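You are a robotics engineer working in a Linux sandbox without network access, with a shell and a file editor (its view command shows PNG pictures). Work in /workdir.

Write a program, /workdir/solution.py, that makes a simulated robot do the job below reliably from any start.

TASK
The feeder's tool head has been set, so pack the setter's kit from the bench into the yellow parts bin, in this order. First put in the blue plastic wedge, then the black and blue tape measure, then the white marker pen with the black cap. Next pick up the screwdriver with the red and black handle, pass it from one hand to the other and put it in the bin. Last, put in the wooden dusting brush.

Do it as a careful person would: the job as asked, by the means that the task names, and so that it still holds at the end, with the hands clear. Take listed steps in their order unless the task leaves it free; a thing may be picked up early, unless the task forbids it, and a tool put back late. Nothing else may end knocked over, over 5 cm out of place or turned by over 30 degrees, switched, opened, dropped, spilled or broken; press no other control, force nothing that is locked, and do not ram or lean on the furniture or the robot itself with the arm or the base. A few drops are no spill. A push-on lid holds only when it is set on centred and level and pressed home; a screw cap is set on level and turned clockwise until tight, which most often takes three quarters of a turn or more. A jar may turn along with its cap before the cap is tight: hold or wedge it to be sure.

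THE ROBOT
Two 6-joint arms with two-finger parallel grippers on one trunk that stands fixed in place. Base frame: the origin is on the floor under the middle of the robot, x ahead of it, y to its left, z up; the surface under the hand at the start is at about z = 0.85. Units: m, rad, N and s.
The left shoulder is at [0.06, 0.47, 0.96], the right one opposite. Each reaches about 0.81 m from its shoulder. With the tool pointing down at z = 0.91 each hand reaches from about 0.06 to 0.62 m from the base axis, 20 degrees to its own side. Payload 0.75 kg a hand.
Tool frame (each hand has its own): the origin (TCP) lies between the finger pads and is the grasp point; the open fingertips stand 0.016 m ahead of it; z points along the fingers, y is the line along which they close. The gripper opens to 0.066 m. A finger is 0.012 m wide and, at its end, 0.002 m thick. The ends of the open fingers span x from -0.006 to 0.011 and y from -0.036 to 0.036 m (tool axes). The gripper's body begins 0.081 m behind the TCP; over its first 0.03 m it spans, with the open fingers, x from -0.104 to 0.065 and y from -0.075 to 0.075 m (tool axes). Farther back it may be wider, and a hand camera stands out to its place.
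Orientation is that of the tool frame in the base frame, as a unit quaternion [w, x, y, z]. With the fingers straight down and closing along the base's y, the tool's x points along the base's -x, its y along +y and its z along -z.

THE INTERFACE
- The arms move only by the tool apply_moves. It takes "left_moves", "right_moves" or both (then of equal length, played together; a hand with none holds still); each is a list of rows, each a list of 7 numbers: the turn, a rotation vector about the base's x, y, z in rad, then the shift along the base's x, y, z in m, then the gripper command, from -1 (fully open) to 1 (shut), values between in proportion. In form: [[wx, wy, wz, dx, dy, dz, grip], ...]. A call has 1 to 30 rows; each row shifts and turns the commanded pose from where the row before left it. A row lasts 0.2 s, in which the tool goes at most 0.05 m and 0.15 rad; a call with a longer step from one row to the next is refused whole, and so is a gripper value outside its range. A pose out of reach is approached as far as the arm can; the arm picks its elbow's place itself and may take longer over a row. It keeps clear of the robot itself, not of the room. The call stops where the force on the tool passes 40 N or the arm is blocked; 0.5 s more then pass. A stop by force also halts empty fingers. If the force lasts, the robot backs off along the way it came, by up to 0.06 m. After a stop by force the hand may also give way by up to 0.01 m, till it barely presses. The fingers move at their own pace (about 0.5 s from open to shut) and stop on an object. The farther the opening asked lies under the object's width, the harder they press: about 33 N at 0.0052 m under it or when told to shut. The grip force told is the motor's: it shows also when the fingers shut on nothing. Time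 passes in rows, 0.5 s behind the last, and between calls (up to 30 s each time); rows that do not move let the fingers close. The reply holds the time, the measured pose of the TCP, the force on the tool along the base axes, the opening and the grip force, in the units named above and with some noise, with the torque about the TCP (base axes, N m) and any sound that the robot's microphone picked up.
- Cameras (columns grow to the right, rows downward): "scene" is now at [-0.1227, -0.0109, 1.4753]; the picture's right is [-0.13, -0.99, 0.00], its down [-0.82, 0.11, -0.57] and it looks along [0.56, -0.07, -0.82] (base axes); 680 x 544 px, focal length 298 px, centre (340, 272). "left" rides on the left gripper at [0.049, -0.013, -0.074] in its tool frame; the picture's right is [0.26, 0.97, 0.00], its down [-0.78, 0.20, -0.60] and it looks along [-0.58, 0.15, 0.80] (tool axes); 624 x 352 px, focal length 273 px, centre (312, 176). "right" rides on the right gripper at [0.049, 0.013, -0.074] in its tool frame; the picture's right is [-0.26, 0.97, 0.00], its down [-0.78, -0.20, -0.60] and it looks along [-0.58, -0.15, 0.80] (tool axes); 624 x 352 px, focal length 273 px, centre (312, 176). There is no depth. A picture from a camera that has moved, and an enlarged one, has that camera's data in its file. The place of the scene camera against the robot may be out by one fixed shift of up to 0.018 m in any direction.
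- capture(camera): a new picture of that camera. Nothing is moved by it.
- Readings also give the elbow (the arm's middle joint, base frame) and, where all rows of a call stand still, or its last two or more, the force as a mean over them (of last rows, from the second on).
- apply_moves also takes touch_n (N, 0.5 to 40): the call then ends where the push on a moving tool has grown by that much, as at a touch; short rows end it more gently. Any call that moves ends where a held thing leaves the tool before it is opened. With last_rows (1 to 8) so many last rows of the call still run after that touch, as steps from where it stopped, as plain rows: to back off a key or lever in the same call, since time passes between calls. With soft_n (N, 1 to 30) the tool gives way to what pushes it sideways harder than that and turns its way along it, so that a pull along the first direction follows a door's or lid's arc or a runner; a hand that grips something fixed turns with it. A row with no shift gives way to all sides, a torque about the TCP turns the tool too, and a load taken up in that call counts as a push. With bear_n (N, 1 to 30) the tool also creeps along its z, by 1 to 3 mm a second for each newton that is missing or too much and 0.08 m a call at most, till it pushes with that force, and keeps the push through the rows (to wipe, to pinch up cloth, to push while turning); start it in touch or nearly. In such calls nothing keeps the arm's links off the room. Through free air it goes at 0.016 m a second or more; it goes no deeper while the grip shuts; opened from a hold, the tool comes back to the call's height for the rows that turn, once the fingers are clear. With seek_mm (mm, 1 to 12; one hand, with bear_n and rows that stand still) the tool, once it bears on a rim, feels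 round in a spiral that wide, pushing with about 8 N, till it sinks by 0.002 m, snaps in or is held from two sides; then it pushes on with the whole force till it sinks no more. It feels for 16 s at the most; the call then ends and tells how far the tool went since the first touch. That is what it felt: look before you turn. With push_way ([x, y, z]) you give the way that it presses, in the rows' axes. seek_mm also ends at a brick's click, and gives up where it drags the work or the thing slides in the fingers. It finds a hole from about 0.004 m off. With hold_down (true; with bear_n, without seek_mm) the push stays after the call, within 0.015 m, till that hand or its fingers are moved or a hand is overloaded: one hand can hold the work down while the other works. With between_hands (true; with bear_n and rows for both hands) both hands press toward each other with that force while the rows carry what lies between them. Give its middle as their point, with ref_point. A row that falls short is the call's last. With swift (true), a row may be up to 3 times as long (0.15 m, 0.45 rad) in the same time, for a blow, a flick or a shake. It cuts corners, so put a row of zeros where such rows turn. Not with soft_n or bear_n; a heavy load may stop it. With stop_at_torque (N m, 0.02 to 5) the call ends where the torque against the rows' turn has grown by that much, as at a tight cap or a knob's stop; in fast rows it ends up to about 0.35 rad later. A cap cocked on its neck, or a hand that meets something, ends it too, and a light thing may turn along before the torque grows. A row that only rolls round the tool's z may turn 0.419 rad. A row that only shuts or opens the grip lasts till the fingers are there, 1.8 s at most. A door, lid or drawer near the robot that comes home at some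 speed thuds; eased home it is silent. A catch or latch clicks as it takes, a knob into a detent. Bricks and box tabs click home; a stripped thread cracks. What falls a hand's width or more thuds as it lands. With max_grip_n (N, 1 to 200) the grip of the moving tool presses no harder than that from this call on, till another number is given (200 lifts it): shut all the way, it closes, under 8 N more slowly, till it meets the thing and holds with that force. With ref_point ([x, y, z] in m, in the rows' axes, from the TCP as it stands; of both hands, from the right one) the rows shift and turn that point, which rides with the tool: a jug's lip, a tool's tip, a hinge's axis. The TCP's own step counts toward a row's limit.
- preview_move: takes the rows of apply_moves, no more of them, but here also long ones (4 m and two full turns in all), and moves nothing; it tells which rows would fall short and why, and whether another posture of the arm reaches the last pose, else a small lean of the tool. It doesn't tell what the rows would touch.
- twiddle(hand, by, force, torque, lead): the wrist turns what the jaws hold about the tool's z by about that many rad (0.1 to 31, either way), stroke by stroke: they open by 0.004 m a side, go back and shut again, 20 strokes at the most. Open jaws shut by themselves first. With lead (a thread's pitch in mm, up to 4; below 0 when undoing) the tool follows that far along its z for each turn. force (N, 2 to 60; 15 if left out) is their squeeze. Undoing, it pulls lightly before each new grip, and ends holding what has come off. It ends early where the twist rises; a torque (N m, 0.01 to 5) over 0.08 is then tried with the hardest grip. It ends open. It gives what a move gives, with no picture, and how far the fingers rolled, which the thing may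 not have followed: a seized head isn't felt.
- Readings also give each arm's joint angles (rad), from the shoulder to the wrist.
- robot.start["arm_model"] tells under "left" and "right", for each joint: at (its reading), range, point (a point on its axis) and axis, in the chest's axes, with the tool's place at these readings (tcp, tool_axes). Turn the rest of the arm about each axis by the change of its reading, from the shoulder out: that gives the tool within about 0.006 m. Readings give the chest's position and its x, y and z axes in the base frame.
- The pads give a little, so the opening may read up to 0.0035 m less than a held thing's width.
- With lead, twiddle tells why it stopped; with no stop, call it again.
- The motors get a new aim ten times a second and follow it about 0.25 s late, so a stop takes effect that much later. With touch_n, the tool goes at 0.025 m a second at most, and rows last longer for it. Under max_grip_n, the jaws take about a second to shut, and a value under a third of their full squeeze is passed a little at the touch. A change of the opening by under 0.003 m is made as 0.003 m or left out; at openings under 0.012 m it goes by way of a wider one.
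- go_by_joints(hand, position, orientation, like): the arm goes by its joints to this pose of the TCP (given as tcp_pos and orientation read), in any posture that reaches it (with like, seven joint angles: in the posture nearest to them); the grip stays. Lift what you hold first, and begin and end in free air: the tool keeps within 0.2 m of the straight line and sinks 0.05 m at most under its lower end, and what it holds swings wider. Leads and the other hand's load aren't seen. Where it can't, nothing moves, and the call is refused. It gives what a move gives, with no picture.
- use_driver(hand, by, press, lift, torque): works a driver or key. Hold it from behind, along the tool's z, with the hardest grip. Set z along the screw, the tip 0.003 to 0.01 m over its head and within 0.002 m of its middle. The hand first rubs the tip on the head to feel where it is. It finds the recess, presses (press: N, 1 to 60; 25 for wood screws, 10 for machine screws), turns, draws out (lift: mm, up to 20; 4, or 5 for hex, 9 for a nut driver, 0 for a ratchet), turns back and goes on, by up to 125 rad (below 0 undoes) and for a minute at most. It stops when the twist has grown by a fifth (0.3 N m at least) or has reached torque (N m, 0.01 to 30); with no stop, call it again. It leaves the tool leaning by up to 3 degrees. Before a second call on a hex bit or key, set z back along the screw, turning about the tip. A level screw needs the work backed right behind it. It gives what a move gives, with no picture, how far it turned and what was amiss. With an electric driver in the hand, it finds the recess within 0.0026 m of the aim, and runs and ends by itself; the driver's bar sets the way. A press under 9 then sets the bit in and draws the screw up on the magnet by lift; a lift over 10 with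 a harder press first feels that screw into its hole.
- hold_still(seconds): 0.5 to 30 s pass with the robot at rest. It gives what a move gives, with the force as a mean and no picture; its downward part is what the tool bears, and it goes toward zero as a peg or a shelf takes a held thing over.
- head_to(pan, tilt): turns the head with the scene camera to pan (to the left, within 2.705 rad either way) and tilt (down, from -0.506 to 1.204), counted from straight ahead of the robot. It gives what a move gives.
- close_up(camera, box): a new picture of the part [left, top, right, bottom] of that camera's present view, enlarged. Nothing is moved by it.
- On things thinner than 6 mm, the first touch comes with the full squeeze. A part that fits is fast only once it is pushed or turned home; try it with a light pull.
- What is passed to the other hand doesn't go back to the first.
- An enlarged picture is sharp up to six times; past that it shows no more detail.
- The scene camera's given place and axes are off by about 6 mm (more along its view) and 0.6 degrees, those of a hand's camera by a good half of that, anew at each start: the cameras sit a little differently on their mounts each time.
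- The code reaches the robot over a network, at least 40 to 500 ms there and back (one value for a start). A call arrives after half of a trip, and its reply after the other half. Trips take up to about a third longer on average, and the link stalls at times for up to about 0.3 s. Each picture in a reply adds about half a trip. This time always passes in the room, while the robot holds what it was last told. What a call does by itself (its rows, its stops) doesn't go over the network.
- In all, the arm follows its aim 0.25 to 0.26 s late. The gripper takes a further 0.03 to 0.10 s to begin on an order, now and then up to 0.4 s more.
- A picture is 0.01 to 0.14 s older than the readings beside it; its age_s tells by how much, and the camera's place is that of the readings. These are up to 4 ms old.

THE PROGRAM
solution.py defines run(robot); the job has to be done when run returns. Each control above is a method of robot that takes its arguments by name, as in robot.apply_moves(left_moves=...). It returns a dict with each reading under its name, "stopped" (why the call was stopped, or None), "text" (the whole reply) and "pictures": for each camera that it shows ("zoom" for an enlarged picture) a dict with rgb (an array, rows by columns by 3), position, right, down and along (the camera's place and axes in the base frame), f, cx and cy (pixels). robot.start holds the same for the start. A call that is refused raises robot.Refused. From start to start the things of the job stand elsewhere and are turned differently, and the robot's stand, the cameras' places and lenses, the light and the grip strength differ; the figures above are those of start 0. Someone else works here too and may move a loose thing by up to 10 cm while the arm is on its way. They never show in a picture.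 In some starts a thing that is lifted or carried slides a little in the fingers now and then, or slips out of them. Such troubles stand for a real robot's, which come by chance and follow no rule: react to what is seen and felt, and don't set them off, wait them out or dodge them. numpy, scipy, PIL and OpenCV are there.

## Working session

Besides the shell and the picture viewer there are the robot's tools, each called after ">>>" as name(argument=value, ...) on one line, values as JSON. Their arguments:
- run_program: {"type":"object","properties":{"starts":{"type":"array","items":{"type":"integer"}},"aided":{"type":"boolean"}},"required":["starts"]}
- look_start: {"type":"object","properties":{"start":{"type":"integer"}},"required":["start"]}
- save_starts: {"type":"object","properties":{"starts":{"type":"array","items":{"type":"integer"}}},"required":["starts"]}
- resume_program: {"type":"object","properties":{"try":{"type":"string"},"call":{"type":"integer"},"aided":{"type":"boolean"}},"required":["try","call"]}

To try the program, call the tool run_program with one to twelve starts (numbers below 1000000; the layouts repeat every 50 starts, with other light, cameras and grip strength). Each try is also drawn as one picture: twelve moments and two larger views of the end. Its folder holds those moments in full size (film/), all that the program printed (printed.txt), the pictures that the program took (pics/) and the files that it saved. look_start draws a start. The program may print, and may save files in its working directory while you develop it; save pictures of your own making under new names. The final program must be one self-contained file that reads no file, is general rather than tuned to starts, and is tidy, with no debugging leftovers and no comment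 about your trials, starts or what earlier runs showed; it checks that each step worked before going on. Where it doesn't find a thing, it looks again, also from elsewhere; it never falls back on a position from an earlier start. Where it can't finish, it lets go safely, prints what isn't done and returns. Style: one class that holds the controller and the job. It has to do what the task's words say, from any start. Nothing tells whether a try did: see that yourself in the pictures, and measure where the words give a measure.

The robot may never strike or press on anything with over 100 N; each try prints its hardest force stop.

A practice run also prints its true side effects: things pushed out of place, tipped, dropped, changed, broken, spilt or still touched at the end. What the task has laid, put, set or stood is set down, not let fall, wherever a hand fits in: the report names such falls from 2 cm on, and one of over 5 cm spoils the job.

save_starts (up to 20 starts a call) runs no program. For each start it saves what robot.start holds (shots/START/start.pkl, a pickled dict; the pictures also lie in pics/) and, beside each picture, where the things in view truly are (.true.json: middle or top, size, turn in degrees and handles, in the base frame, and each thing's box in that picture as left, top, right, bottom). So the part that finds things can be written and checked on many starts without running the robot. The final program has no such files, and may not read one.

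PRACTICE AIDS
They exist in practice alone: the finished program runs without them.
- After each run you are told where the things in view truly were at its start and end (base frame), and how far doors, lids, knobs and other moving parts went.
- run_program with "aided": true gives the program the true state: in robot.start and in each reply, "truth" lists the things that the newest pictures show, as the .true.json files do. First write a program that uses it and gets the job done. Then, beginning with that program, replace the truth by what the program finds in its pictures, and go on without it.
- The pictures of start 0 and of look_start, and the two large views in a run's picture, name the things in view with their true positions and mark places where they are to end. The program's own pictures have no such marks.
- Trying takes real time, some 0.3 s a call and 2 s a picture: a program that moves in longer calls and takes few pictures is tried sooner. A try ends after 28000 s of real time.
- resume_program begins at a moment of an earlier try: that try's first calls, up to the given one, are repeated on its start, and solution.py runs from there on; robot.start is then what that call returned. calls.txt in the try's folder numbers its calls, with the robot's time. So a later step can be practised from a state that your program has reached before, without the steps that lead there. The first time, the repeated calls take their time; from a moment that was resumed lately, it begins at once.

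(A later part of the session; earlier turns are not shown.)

```bash
cd /workdir/dev; sed -n 268,560p p6_job.py
```

```text
        if seen.surprise > 30:
            return False
        self.covariance = self.covariance - gain @ doubt @ gain.T
        self.errors = self.errors + change[:18]
        for other, P in self.poses.items():
            self.poses[other] = pivot(shifted(P, change[SLOTS[other]] * [1, 1, 0]), change[SLOTS[other]] * UP)
        return True

    def forget_place(self, name):
        """Makes a thing's place as uncertain as before it was first seen."""
        self.covariance[SLOTS[name], :] = self.covariance[:, SLOTS[name]] = 0
        self.covariance[SLOTS[name], SLOTS[name]] = np.diag(PLACE_DOUBT ** 2)

    def accept(self, view, name, seen):
        """Takes a sighting in; if it isn't where the thing was thought to be, the thing has been moved."""
        if name in self.poses and self.fuse(view, name, seen):
            return True
        before = dict(self.poses), self.covariance.copy()
        self.poses[name] = seen.guess
        self.forget_place(name)
        if self.fuse(view, name, seen):
            return True
        self.poses, self.covariance = before
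        return False

    def spread(self, view):
        """How far a thing may appear shifted and turned from where it is looked for."""
        own = np.diag(self.covariance)[SLOTS[view.source]]
        lean = 0.02 + np.sqrt(own[3:].mean())
        return np.array([0.012, 0.012, 0.2 * lean, lean, lean, 0.12])

    def confirm(self, view, name):
        """Looks for a thing just where it is thought to be."""
        self.aim(view, name)
        seen = sight(view, name, self.poses[name], self.spread(view))
        if seen.quality < 0.65 or seen.shown < 0.25:
            return False
        return self.accept(view, name, seen) if seen.shown > 0.55 else self.fuse(view, name, seen)

    def discover(self, view, name, places):
        """Looks for a thing around these places, lying in any way."""
        self.aim(view, name)
        rests = resting_poses(name)
        seen = search(view, name, rests[:1], places, self.spread(view))
        if len(rests) > 1 and (seen is None or seen.quality < 0.7):
            seen = search(view, name, rests, places, self.spread(view))
        if seen is None or seen.quality < 0.58 or seen.shown < 0.55:
            return False
        mistaken = any(other == name and distance(seen.pose, P) < 0.02 for other, P in self.ruled_out)
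        return not (mistaken and view.source == "scene") and self.accept(view, name, seen)

    def locate(self, name, *views):
        """Looks for a thing where it was, and then as far around as someone may have moved it."""
        around = self.poses[name][:2, 3] + TILE / 2 * np.array([(-1, -1), (-1, 1), (1, -1), (1, 1)])
        return (any([self.confirm(view, name) for view in views])
                or any(self.discover(view, name, around) for view in views))

    def take_stock(self, view, *apart_from):
        """Uses whichever known things a view shows to improve the estimate."""
        for name in list(self.poses):
            if name not in apart_from:
                self.confirm(view, name)

    def survey(self, *names):
        """Looks over both halves of the bench with the arms out of the way. True if these things are found."""
        for hand in OTHER:
            self.park(hand)
        for sides in ((-0.08, 0.62), (-0.62, 0.08)):
            view = self.scene_view(block((0.25, 0.75), sides, [BENCH]))
            places = BENCH_TILES[np.abs(BENCH_TILES[:, 1] - np.mean(sides)) < 0.42]
            for name in list(self.poses):
                if sides[0] < self.poses[name][1, 3] < sides[1]:
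                    self.locate(name, view)
            for name in names:
                if name not in self.poses:
                    self.discover(view, name, places)
        return all(name in self.poses for name in names)

    def lookouts(self, hand, spot):
        """Poses from which a hand's camera looks down on a spot of the bench, well apart and the best first."""
        toward = np.arctan2(*(SHOULDER[hand][:2] - spot)[::-1])
        lean, yaw = (grid.ravel() for grid in np.meshgrid(np.arange(0, 0.9, 0.04), np.arange(-np.pi, np.pi, 0.2)))
        rays = pose([*spot, BENCH]) @ about(2, toward) @ about(1, lean) @ about(2, yaw) @ DOWN @ pose(-0.34 * UP)
        poses = rays @ inverse(self.mounts[hand] @ about(0, 0.22))
        costs = strain(hand, poses) + 0.02 * lean + 0.02 * np.maximum(0.3 - joint_room(hand, poses), 0)
        costs += np.maximum(SAFE_HEIGHT - apply(poses, hand_cloud(FULL_GAP))[..., 2].min(-1), 0)
        while costs.min() < 0.03:
            best = costs.argmin()
            costs[np.cos(yaw - yaw[best]) > 0.6] = np.inf
            yield poses[best]

    def find(self, name):
        """Looks for a thing everywhere: with the scene camera, then from above with the hands' cameras."""
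        self.survey(name)
        spots = np.array([(x, y) for y in (0.12, -0.12, 0.36, -0.36, 0.58, -0.58) for x in (0.6, 0.36)])
        if "bin" in self.poses:
            spots = spots[np.argsort(np.linalg.norm(spots - self.poses["bin"][:2, 3] - [0.12, 0], axis=1))]
        for spot in spots:
            if name in self.poses:
                return
            hand = "left" if spot[1] > 0 else "right"
            self.park(OTHER[hand])
            for T in itertools.islice(self.lookouts(hand, spot), 1):
                self.travel(hand, T)
                view = self.hand_view(hand)
                self.take_stock(view)
                self.discover(view, name, BENCH_TILES[np.linalg.norm(BENCH_TILES - spot, axis=1) < 0.3])
        if name not in self.poses:
            raise RuntimeError(f"the {KIT.get(name, name)} is nowhere to be seen")

    def recheck(self, hand, name):
        """Looks from above for a thing that a close look has missed; if it isn't there, it has to be found anew."""
        before = self.poses[name]
        for T in itertools.islice(self.lookouts(hand, before[:2, 3]), 3):
            self.travel(hand, T)
            if self.locate(name, self.hand_view(hand)):
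                if distance(self.poses[name], before) < 0.015:
                    self.vouched.add(name)
                return
        self.ruled_out.append((name, self.poses.pop(name)))

    def bin_close_up(self):
        """The scene camera's picture of the bin and of where it may have been moved to."""
        return self.scene_view(self.poses["bin"][:3, 3] + block((-0.17, 0.17), (-0.2, 0.2), [0]))

    def view_bin(self, hand, count):
        """Views of the bin from above with an empty hand, which also tell that arm's errors."""
        self.park(OTHER[hand])
        self.open_to(hand, FULL_GAP)
        views = []
        for T in itertools.islice(self.lookouts(hand, self.poses["bin"][:2, 3]), count):
            self.travel(hand, T)
            views.append(self.hand_view(hand))
            if self.locate("bin", views[-1]):
                self.practised.add(hand)
            self.take_stock(views[-1], "bin")
        return views

    def bin_floor(self, names):
        """The height map of the bin's floor with these of its contents, without the walls."""
        return relief([(name, self.poses["bin"] @ self.packed[name]) for name in names], 0.002, BIN_FLOOR)

    def inspect(self, hand, name):
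        """Looks into the bin from above and from the head, and notes how things lie. False if this one isn't seen."""
        views = self.view_bin(hand, 2)
        self.park(hand)
        views.append(self.bin_close_up())
        self.locate("bin", views[-1])
        B = self.poses["bin"]
        for view in views:
            view.camera = self.camera(view, self.errors)
            prepare(view, B, distance(view.camera, shifted(B, -0.05 * UP)))
            view.hidden = view.blind | ~view.on_bin | (silhouette(view, B, BIN_MOUTH) == 0)
        contents, evidence = {name: np.eye(4), **self.packed}, {}
        for each in [*contents, name]:
            contents[each], evidence[each] = lay(views, B, each, contents, self.rng)
        self.packed.update({each: contents[each] for each in contents if evidence[each] > (0.8 if each == name else 0.3)})
        return evidence[name] > 0.8

    def check_hold(self, hand):
        """Tells whether a hand still has its load, and measures how that now sits between the fingers."""
        if not self.holding(hand):
            return False
        held, view = self.held[hand], self.hand_view(hand)
        view.hidden, held.view = view.blind, view

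        def outlined(guess):
            seen = fit(view, SHAPES[held.name], guess, HOLD_DOUBT, (30, 20, 14, 9, 7, 6), np.eye(4))
            return seen.pose, judge(view, held.name, seen).quality * (held.name != "marker")

        hold, quality = outlined(held.gripped)
        if quality < 0.75:
            B = inverse(self.tool(hand)) @ self.poses["bin"]
            prepare(view, B, 0.08)
            contents = [(name, B @ T) for name, T in self.packed.items()]
            slid, better = seat(view, held.name, held.hold, contents, self.rng)
            refined, new_quality = outlined(slid)
            if new_quality > max(quality + 0.12, 0.5):
                hold = held.gripped = refined
            elif quality < 0.5:
                hold = slid if better > 0.08 or held.name == "marker" else held.hold
        held.hold, held.quality = hold, quality
        return True

    # ------------------------------------------------------------ planning

    def pit(self, name, width, margin=0.006):
        """What the planning of a placing needs to know of the bin and its contents."""
        B = self.poses["bin"]
        contents = [(other, B @ T) for other, T in [*self.packed.items(), *self.felt, *self.reserved]]
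        return Record(pose=B, heights=np.maximum(relief([("bin", B)], margin), relief(contents, 0.002)),
                      inside=BIN_INSIDE - 0.003, gap=width + 0.008,
                      lowest=min(rest[2, 3] for rest in resting_poses(name)) + BIN_FLOOR - BENCH,
                      aside={"wedge": 0.03, "tape": 0.25}.get(name, 0), lengthwise=0.005 * (name == "wedge"))

    def plan_hold(self, hand, name, spans):
        """The hold, within one of these spans, with which a hand would best set a thing down in the bin."""
        pit = self.pit(name, width_between_fingers(name, fresh_hold(name, np.mean(spans), 0, 0)))

        def cost(along, pitch, flip, *place):
            return placing(hand, name, fresh_hold(name, along, pitch, flip), pit, *place)[1] + hold_cost(name, along, pitch)

        plans = [minimise(cost, [span, (-0.7, 0.7), (-1, 1)] + PLACE_RANGES, self.rng) for span in spans]
        best, total = min(plans, key=lambda plan: plan[1])
        hold = fresh_hold(name, *best[:3])
        T, _, fall = placing(hand, name, hold, pit, *best[3:, None])
        return Record(hand=hand, cost=total, hold=hold, fall=fall[0], let_go=T[0] @ hold)

    def reserve_room(self, name):
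        """Keeps room in the bin: the tall tape measure stays off the screwdriver's lane, the wedge off the tape's spot."""
        self.reserved = []
        if name in ("wedge", "tape"):
            taker = "right" if self.poses.get("screwdriver", PARKED["right"])[1, 3] > 0 else "left"
            self.reserve("screwdriver", self.plan_hold(taker, "screwdriver", HANDLE_ENDS))
        if name == "wedge":
            plans = [self.plan_hold(hand, "tape", [HOLDS["tape"].span]) for hand in OTHER]
            self.reserve("tape", min(plans, key=lambda plan: plan.cost + 0.005 * (plan.hand == taker)))

    def reserve(self, name, plan):
        self.reserved = [(name, inverse(self.poses["bin"]) @ settled(name, plan.let_go, self.bin_floor([])))]

    def plan_grasp(self, hand, name):
        """The grasp that suits the thing's place on the bench and its way from there into the bin."""
        P, span, onward = self.poses[name], HOLDS[name].span, 0.0
        to_pass = name == "screwdriver" and hand != self.taker
        if to_pass:
            taking = self.plan_hold(OTHER[hand], name, HANDLE_ENDS)
            end = HANDLE_ENDS[0][0] if pinched(taking.hold) > np.mean(span) else HANDLE_ENDS[1][1]
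            span, onward = (end - 0.001, end + 0.001), taking.cost
        width = width_between_fingers(name, grasp_poses(name, P, np.mean(span)[None], *np.zeros((3, 1)))[1][0])
        others = relief([(other, T) for other, T in self.poses.items() if other != name], 0.008)
        bench = Record(gap=width + 0.028, heights=np.maximum(others, relief([(name, P)], 0.004)))
        bench.cluttered, pit = np.maximum(bench.heights, CLUTTER), self.pit(name, width)

        def cost(along, pitch, roll, flip, *place):
            G, hold = grasp_poses(name, P, along, pitch, roll, flip)
            total = grasp_cost(hand, bench, G, roll) + hold_cost(name, along, pitch)
            return total + placing(hand, name, hold, pit, *place)[1] if place else total

        ranges = [span, (-0.8, 0.8), (-0.45, 0.45), (-1, 1)]
        best, total = minimise(cost, ranges if to_pass else ranges + PLACE_RANGES, self.rng)
        if total > 0.12:
            best = minimise(cost, ranges, self.rng)[0]
        G, hold = (poses[0] for poses in grasp_poses(name, P, *best[:4, None]))
        return Record(hand=hand, cost=total + onward, onward=onward, on_thing=inverse(P) @ G, hold=hold, gap=bench.gap,
                      width=width_between_fingers(name, hold), possible=grasp_cost(hand, bench, G, 0) < 0.05,
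                      planned_for={key: self.poses[key] for key in (name, "bin")}, best=best)

    def plan_placing(self, hand, margin, near=None):
        """The tool's pose for setting its load down in the bin; near is an earlier plan to stay close to."""
        held = self.held[hand]
        pit = self.pit(held.name, self.gap(hand) + 0.002, margin)
        ranges = PLACE_RANGES if near is None else near.best[:, None] + np.outer([0.012, 0.012, 0.15, 0.2, 0.15], [-1, 1])
        best, cost = minimise(lambda *place: placing(hand, held.name, held.hold, pit, *place)[1], ranges, self.rng,
                              rounds=60 if near is None else 25)
        goal, _, fall = placing(hand, held.name, held.hold, pit, *best[:, None])
        return Record(best=best, cost=cost, goal=goal[0], fall=fall[0], pit=pit)

    def plan_setting_down(self, hand, taker):
        """The tool's pose for laying its load on a bare part of the bench where the taker can pick it up."""
        held = self.held[hand]
        cells = np.dstack([CELLS, np.full(GRID_SIZE, BENCH)])
        bare = np.max([sample(view.colours["white"], project(view, cells)) for view in (self.scene, self.scene_view())], 0)
        bare = cv2.medianBlur((bare > 0.5).astype(np.uint8), 5) & (CELLS[..., 0] < 0.5)
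        heights = np.maximum(widened(np.where(bare, BENCH, BENCH + 0.02).astype(np.float32), 0.015),
                             relief(self.poses.items(), 0.025))
        bench = Record(pose=np.eye(4), heights=heights, cluttered=np.maximum(heights, CLUTTER), inside=np.ones(2),
                       gap=FULL_GAP, lowest=resting_poses(held.name)[0][2, 3], aside=0, lengthwise=0)

        def cost(pitch, flip, x, y, yaw, slope, roll):
            G = pose(np.stack([x, y, 0 * x + BENCH + 0.012], -1)) @ about(2, yaw) @ gripping(np.zeros(3), pitch, flip)
            return (placing(hand, held.name, held.hold, bench, x, y, yaw, slope, roll)[1] + 0.1 * np.maximum(0.34 - x, 0)
                    + 0.3 * grasp_cost(taker, bench, G, 0) + 0.01 * pitch ** 2 + 0.02 * roll ** 2 + 0.005 * np.abs(y))

        ranges = [(-0.6, 0.6), (-1, 1), (0.26, 0.48), (-0.45, 0.45), (-3.3, 3.3), (-0.3, 0.3), (-0.3, 0.3)]
        best, total = minimise(cost, ranges, self.rng)
        return Record(hand=hand, goal=placing(hand, held.name, held.hold, bench, *best[2:, None])[0][0], cost=total)

    def plan_pass(self, giver):
        """Where the hands meet: the giver's pose, and the taker's pose on the screwdriver."""
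        taker, hold = OTHER[giver], self.held[giver].hold
        gripped, here = pinched(hold), self.tool(giver)[:3, 3]
        spans = [(low, high) for low, high in ((-0.08, gripped - 0.038), (gripped + 0.038, -0.01)) if low < high]
        onward = self.plan_hold(taker, "screwdriver", spans)
        new_hold, rolls = onward.hold, np.radians(np.arange(0, 361, 10))
        room = room_between_hands(hold, new_hold, rolls)
        heights = np.maximum(relief(self.poses.items(), 0.03), CLUTTER)
        sweep = np.vstack([cloud(HAND_BODY + finger_shape(FULL_GAP), 120) - back * UP for back in (0, 0.04, 0.08, 0.12)])

        def meeting(x, y, z, yaw, slope, roll, between):
            S = pose(np.stack([x, y, z], -1)) @ about(2, yaw) @ about(1, slope) @ pose([0.05, 0, 0]) @ about(0, roll)
            return {giver: S @ inverse(hold), taker: S @ about(0, between) @ inverse(new_hold)}
```

```bash
cd /workdir/dev; cat p5_plan.py p5b_bin.py
```

```text
from p3_vision import *
from p4_arm import *
#---8<---


# ---------------------------------------------------------------- planning
# Costs are in metres of height that a thing is let go above its resting place; other drawbacks are weighed alike.

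GRID, GRID_ORIGIN, GRID_SIZE = 0.002, np.array([-0.1, -0.9]), (900, 600)
CELLS = GRID_ORIGIN + GRID * np.stack(np.meshgrid(np.arange(GRID_SIZE[1]), np.arange(GRID_SIZE[0])), -1)
CLUTTER = np.where(CELLS[..., 0] > 0.6, BENCH + 0.05, BENCH).astype(np.float32)
DOWN = about(1, np.pi)
FULL_GAP, PINCH = 0.066, 0.008              # the widest opening, and how far ahead of the TCP things are gripped
BIN_FLOOR, BIN_RIM, BIN_INSIDE = BENCH + 0.004, BENCH + 0.125, np.array([0.07, 0.111])
EASY_FALL, SAFE_FALL = 0.034, 0.044         # how far the middle of a thing may sink when it is let go
BIN_MOUTH = [("yellow", block((-0.0716, 0.0716), (-0.1139, 0.1139), [0.0618]))]
PLACE_RANGES = [(-0.05, 0.05), (-0.095, 0.095), (-3.3, 3.3), (-0.9, 0.9), (-1.0, 1.0)]


def widened(heights, margin):
    size = 2 * round(margin / GRID) + 1
    return cv2.dilate(heights, cv2.getStructuringElement(cv2.MORPH_ELLIPSE, (size, size)))


def relief(things, margin, ground=BENCH):
    """A height map of the ground with these (name, pose) things on it, each widened by the margin."""
    heights = np.full(GRID_SIZE, ground, np.float32)
    for points in (apply(T, part) for name, T in things for _, part in SHAPES[name]):
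        under = np.zeros(GRID_SIZE, np.uint8)
        paint(under, (points[:, :2] - GRID_ORIGIN) / GRID)
        under, faces = under > 0, ConvexHull(points).equations
        faces = faces[faces[:, 2] > 0.2]
        tops = -(CELLS[under] @ faces[:, :2].T + faces[:, 3]) / faces[:, 2]
        heights[under] = np.maximum(heights[under], tops.min(1, initial=points[:, 2].max()))
    return widened(heights, margin)


def headroom(heights, T, points):
    """How far the points, at the poses T, could sink before they touch the height map."""
    world = T[..., :3, :].astype(np.float32) @ np.vstack([points.T, np.ones(len(points))]).astype(np.float32)
    column, row = (np.clip((world[..., i, :] - float(GRID_ORIGIN[i])) / GRID + 0.5, 0, GRID_SIZE[1 - i] - 1)
                   .astype(np.int32) for i in (0, 1))
    return (world[..., 2, :] - heights[row, column]).min(-1)


def settled(name, P, heights):
    """The pose in which a thing comes to rest on the height map when it sinks and tips from P."""
    rest = max(resting_poses(name), key=lambda rest: rest[2, :3] @ P[2, :3])
    poses = pivot(pose(P[:3, 3] * [1, 1, 0], heading(P) * UP) @ rest,
                  np.outer(np.linspace(-0.6, 0.6, 61), unit(np.cross(UP, P[:3, 0]))))
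    poses = shifted(poses, -np.outer(headroom(heights, poses, CLOUDS[name]), UP))
    return poses[apply(poses, [[HOLDS[name].balance, 0, 0]])[:, 0, 2].argmin()]


def minimise(cost, ranges, rng, count=400, rounds=100):
    """Differential evolution among neighbours; cost takes an array for each parameter. Returns the best, and its cost."""
    low, high = np.transpose(ranges)

    def costs_of(trials):
        return cost(*(low + trials * (high - low)).T)

    trials = rng.random((30 * count, len(low)))
    trials = trials[np.argsort(costs_of(trials))[:count]]
    costs, each = costs_of(trials), np.arange(count)
    for _ in range(rounds):
        near = cKDTree(trials).query(trials, k=25)[1]
        leader, one, other = (trials[near[each, k]] for k in (costs[near].argmin(1), *rng.integers(0, 25, (2, count))))
        step = rng.uniform(0.3, 0.9, (count, 1)) * (leader - trials + one - other) + rng.normal(0, 0.004, trials.shape)
        children = np.clip(trials + step * (rng.random(trials.shape) < 0.8), 0, 1)
        new_costs = costs_of(children)
        trials, costs = np.where((new_costs < costs)[:, None], children, trials), np.minimum(new_costs, costs)
    return low + trials[costs.argmin()] * (high - low), float(costs.min())


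def strain(hand, T):
    """A penalty for poses that the arm can't take, and a little one for those that it can only just take."""
    beyond = np.maximum(stretch(hand, T)[..., None] - [EASY_REACH, FULL_REACH], 0)
    return beyond @ [0.25, 10] + np.maximum(-joint_room(hand, T), 0)


def strain_from_above(hand, T):
    """A penalty for poses that the arm can't take, or can't come down to."""
    return strain(hand, T) + strain(hand, within_reach(hand, shifted(T, 0.12 * UP)))


def gripping(point, pitch, flip):
    """The tool's pose that holds this point between the fingertips, from above and closing along y."""
    return pose(point) @ about(1, pitch) @ about(2, np.pi * (flip > 0)) @ DOWN @ pose(-PINCH * UP)


def grasp_poses(name, P, along, pitch, roll, flip):
    """Grasps of a thing that lies at P: the tool's poses, and the thing's pose in the tool once it is gripped."""
    axis = P @ TAPE_CORNER if name == "tape" and abs(P[2, 2]) < 0.5 else shifted(P, HOLDS[name].level * P[2, 2] * UP)
    point = apply(axis, np.multiply.outer(along, [1, 0, 0]))
    point[:, 2] = np.maximum(point[:, 2], BENCH + 0.0025 + 0.008 * (np.cos(pitch) + np.abs(np.sin(pitch))))
    level, hand = pose(point) @ about(2, heading(axis)), gripping(np.zeros(3), pitch, flip)
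    return level @ about(0, roll) @ hand, inverse(level @ hand) @ P


def fresh_hold(name, along, pitch, flip):
    """A thing's pose in the tool when it is gripped at this place on its axis."""
    return inverse(gripping(np.multiply.outer(along, [1, 0, 0]) + HOLDS[name].level * UP, pitch, flip))


def pinched(hold):
    """Where on its x axis a held thing is gripped."""
    return apply(inverse(hold), [PINCH * UP])[..., 0, 0]


def width_between_fingers(name, hold):
    """The width of a thing where it is gripped; hold is its pose in the tool frame."""
    points = apply(hold, CLOUDS[name])
    return float(np.ptp(points[np.argsort(np.hypot(points[:, 0], points[:, 2] - PINCH))[:30], 1]))


def hold_cost(name, along, pitch):
    """How unsteady a hold is."""
    return HOLDS[name].droop * (along - HOLDS[name].balance) ** 2 + 0.012 * pitch ** 2


def grasp_cost(hand, bench, G, roll):
    """How awkward these grasps are among the things on the bench."""
    clash = np.maximum(0.001 - headroom(bench.heights, G, hand_cloud(bench.gap)), 0)
    clash += np.maximum(0.015 - headroom(bench.cluttered, G, BODY_CLOUD), 0)
    return 0.03 * np.abs(roll) + 0.1 * roll ** 2 + 10 * clash + strain_from_above(hand, G)


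def placing(hand, name, hold, pit, x, y, yaw, slope, roll):
    """Lowers a held thing into a pit as far as it and the hand go: the tool's poses, their costs, the fall left.

    The last five parameters give the thing's place and attitude in the pit's frame; with no roll the fingers close
    along a level line.
    """
    side = hold[..., 1, :3] * np.sign(-hold[..., :1, 0])
    attitude = about(1, slope) @ about(0, roll - np.arctan2(side[..., 2], side[..., 1]))
    inner = pose(np.stack([x, y, 0 * x], -1)) @ about(2, yaw) @ attitude
    P = pit.pose @ inner
    T = P @ inverse(hold)
    under_thing = headroom(pit.heights, P, CLOUDS[name])
    sink = np.minimum(under_thing, headroom(pit.heights, T, hand_cloud(pit.gap)) - 0.001)
    T = shifted(T, -np.multiply.outer(sink, UP))
    outside = np.abs(apply(inner, CLOUDS[name][:24])[..., :2]).max(-2) - pit.inside
    fall = P[..., 2, 3] - sink - pit.lowest
    cost = fall + 2 * np.maximum(fall - EASY_FALL, 0) + 0.2 * (under_thing - sink) + 0.004 * (slope ** 2 + roll ** 2)
    cost += pit.aside * (0.15 - np.abs(x) - np.abs(y)) + pit.lengthwise * np.abs(np.cos(yaw))
    return T, cost + 5 * np.maximum(outside, 0).sum(-1) + strain_from_above(hand, T), fall


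def backed(T, by):
    """T drawn back along the fingers."""
    return T @ pose(-by * UP)


def room_between_hands(giver_hold, taker_hold, rolls):
    """For each roll of the taker about the held thing's axis, how close the two hands come during the pass."""
    giver = cKDTree(apply(inverse(giver_hold), np.vstack([hand_cloud(0.03), hand_cloud(FULL_GAP)])))
    points = np.vstack([hand_cloud(0.03)] + [hand_cloud(FULL_GAP) - back * UP for back in (0, 0.015, 0.03, 0.06)])
    return np.array([giver.query(apply(about(0, roll) @ inverse(taker_hold), points))[0].min() for roll in rolls])
from p5_plan import *
#---8<---


# ---------------------------------------------------------------- matching by area
# In the bin and between the fingers, things hide and tint each other, and their outlines are hard to follow.

# How each colour shows there: middle and spread of log(red / green), log(green / blue) and log(brightness).
TINTS = {"yellow": ((0.2, 0.95, -0.4), (0.09, 0.28, 0.55)), "blue": ((-0.24, -0.33, -0.85), (0.13, 0.14, 0.5)),
         "dark": ((0.08, 0.15, -1.55), (0.1, 0.2, 0.45)), "white": ((0.07, 0.15, -0.35), (0.06, 0.18, 0.35)),
         "wood": ((0.27, 0.4, -0.15), (0.06, 0.13, 0.3)), "red": ((0.85, 0.2, -0.4), (0.22, 0.25, 0.5))}
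LAYERS = [*TINTS, "case"]


def tint_layers(view):
    """For each colour in LAYERS, how likely each pixel is to have it."""
    r, g, b = np.moveaxis(np.log((view.rgb + 6) / (view.white + 6)), -1, 0)
    tint = np.dstack([r - g, g - b, np.max([r, g, b], 0)])
    odds = np.array([(1 + (((tint - middle) / spread) ** 2).sum(-1) / 5) ** -4 for middle, spread in TINTS.values()])
    layers = dict(zip(TINTS, odds / odds.sum(0)))
    return np.array([*layers.values(), layers["dark"] + 0.8 * layers["blue"]], np.float32)


def skin(parts, count):
    """Patches that cover a shape: their middles, their outward normals scaled by their areas, and their layers."""
    rng, hulls, patches = np.random.default_rng(0), [ConvexHull(points) for _, points in parts], []
    for (colour, points), hull in zip(parts, hulls):
        faces = points[hull.simplices]
        areas = np.linalg.norm(np.cross(faces[:, 1] - faces[:, 0], faces[:, 2] - faces[:, 0]), axis=1)
        face = rng.choice(len(faces), int(hull.area * 6e5), p=areas / areas.sum())
        spots = np.einsum("nk,nki->ni", rng.dirichlet([1, 1, 1], len(face)), faces[face])
        bare = np.ones(len(spots), bool)
        for other in hulls:
            bare &= (other is hull) | ((spots @ other.equations[:, :3].T + other.equations[:, 3]).max(1) > 1e-4)
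        patches.append(np.c_[spots, hull.equations[face, :3], np.full(len(face), LAYERS.index(colour))][bare])
    patches = np.vstack(patches).astype(np.float32)
    chosen = patches[spread_out(patches[:, :6] * [1, 1, 1, 0.002, 0.002, 0.002], count)]
    share = np.bincount(cKDTree(chosen[:, :3]).query(patches[:, :3])[1], minlength=count) / len(patches)
    return Record(points=chosen[:, :3], normals=np.float32(4 * share[:, None]) * chosen[:, 3:6],
                  layers=chosen[:, 6].astype(int))


TINTED = {name: [part for part in SHAPES[name] if part[0] in LAYERS] for name in HOLDS}
SKINS = {name: skin(parts, 400) for name, parts in TINTED.items()}


def silhouette(view, T, parts):
    mask = np.zeros_like(view.blind)
    for points in (before_lens(view, T, points) for _, points in parts):
        if len(points):
            paint(mask, project(view, apply(T, points)))
    return mask


def prepare(view, B, distance_to_thing):
    """Readies a view for matching by area: inside the bin B the ground is yellow, elsewhere it is mostly pale."""
    view.layers, view.range = tint_layers(view), distance_to_thing
    view.on_bin = cv2.erode(silhouette(view, B, SHAPES["bin"]), np.ones((9, 9), np.uint8)) > 0
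    yellow, white = (view.layers[LAYERS.index(colour)] for colour in ("yellow", "white"))
    view.ground = np.where(view.on_bin, np.maximum(yellow, 0.2), np.maximum(yellow + white, 0.5))


def backdrop(view, things):
    """For each pixel: how deep it sees among these things, and what a patch of each colour would add to them."""
    depth, explained = np.where(view.hidden > 0, 0, np.inf), view.ground.copy()
    for T, (colour, points) in ((T, part) for name, T in things for part in TINTED[name]):
        rows, columns = np.nonzero(silhouette(view, T, [(colour, points)]))
        rays = np.c_[(np.c_[columns, rows] - view.centre) / view.f, np.ones(len(rows))]
        faces = ConvexHull(apply(inverse(view.camera) @ T, points)).equations
        faces = faces[faces[:, 3] > 0]
        reach = (faces[:, 3] / np.maximum(-rays @ faces[:, :3].T, 1e-3)).max(1, initial=0)
        nearer = tuple(index[reach < depth[rows, columns]] for index in (rows, columns))
        explained[nearer] = view.layers[LAYERS.index(colour)][nearer]
        depth[rows, columns] = np.minimum(reach, depth[rows, columns])
    depth[[0, -1]] = depth[:, [0, -1]] = 0
    return Record(depth=depth.astype(np.float32), gain=view.layers - explained)


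def gain(view, back, name, poses):
    """How much of a view a thing explains at these poses, in units of its mean silhouette at the view's range."""
    patches, T = SKINS[name], (inverse(view.camera) @ poses)[..., :3, :].astype(np.float32)
    points, normals = T[..., :3] @ patches.points.T + T[..., 3:], T[..., :3] @ patches.normals.T
    far = np.maximum(points[:, 2], 0.02)
    column, row = (np.clip(view.f * points[:, i] / far + float(view.centre[i]) + 0.5, 0, size - 1).astype(int)
                   for i, size in enumerate(back.depth.shape[::-1]))
    area = np.maximum(-(points * normals).sum(1), 0) / np.maximum(far, 0.055) ** 3 * view.range ** 2
    return (area * back.gain[patches.layers, row, column] * ramp(back.depth[row, column] - far, -0.004, 0.004)).sum(1)


def lay(views, B, name, contents, rng):
    """The pose in the bin B at which a thing best explains the views, the other contents staying; and how well."""
    last, others = contents[name], [(other, B @ T) for other, T in contents.items() if other != name]
    backs = [backdrop(view, others) for view in views]

    def placed(*steps):
        x, y, lift, yaw, slope, roll = np.array(steps) ** 3
        T = pivot(shifted(last, np.stack([0.1 * x, 0.18 * y, 0 * x], -1)), np.outer(np.pi * yaw, UP))
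        T = T @ about(1, 1.5 * slope) @ about(0, np.pi * roll)
        points = apply(T, CLOUDS[name][:30])
        T[:, 2, 3] += 0.05 * lift + BIN_FLOOR - B[2, 3] - points[..., 2].min(1)
        return T, np.maximum(np.abs(points[..., :2]).max(1) - BIN_INSIDE, 0).sum(1)

    def explained(T):
        return sum(gain(view, back, name, B @ T) for view, back in zip(views, backs))

    def cost(*steps):
        T, outside = placed(*steps)
        return 30 * outside + 4 * T[:, 2, 3] + 2 * distance(T, last) + 0.02 * angle_between(T, last) - explained(T)

    best = placed(*minimise(cost, [(-1, 1), (-1, 1), (0, 1), (-1, 1), (-1, 1), (-1, 1)], rng, 150, 50)[0][:, None])[0]
    return best[0], explained(best)[0]


def seat(view, name, hold, others, rng):
    """How a thing that was held like this now sits in the fingers, and how much more of the view that explains.

    The view and the other things are given in the tool's frame.
    """
    back = backdrop(view, others)

    def placed(*steps):
        slide, sink, swing = np.array(steps) * np.abs(steps)
        moved = pose(PINCH * UP + np.stack([0.04 * slide, 0 * slide, 0.012 * sink], -1)) @ about(1, 1.4 * swing)
        return moved @ pose(-PINCH * UP) @ hold

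    def cost(*steps):
        return np.square(steps).T @ [0.15, 0.1, 0.1] - gain(view, back, name, placed(*steps))

    best = placed(*minimise(cost, [(-1, 1)] * 3, rng, 60, 25)[0][:, None])[0]
    return best, np.subtract(*gain(view, back, name, np.array([best, hold])))
```

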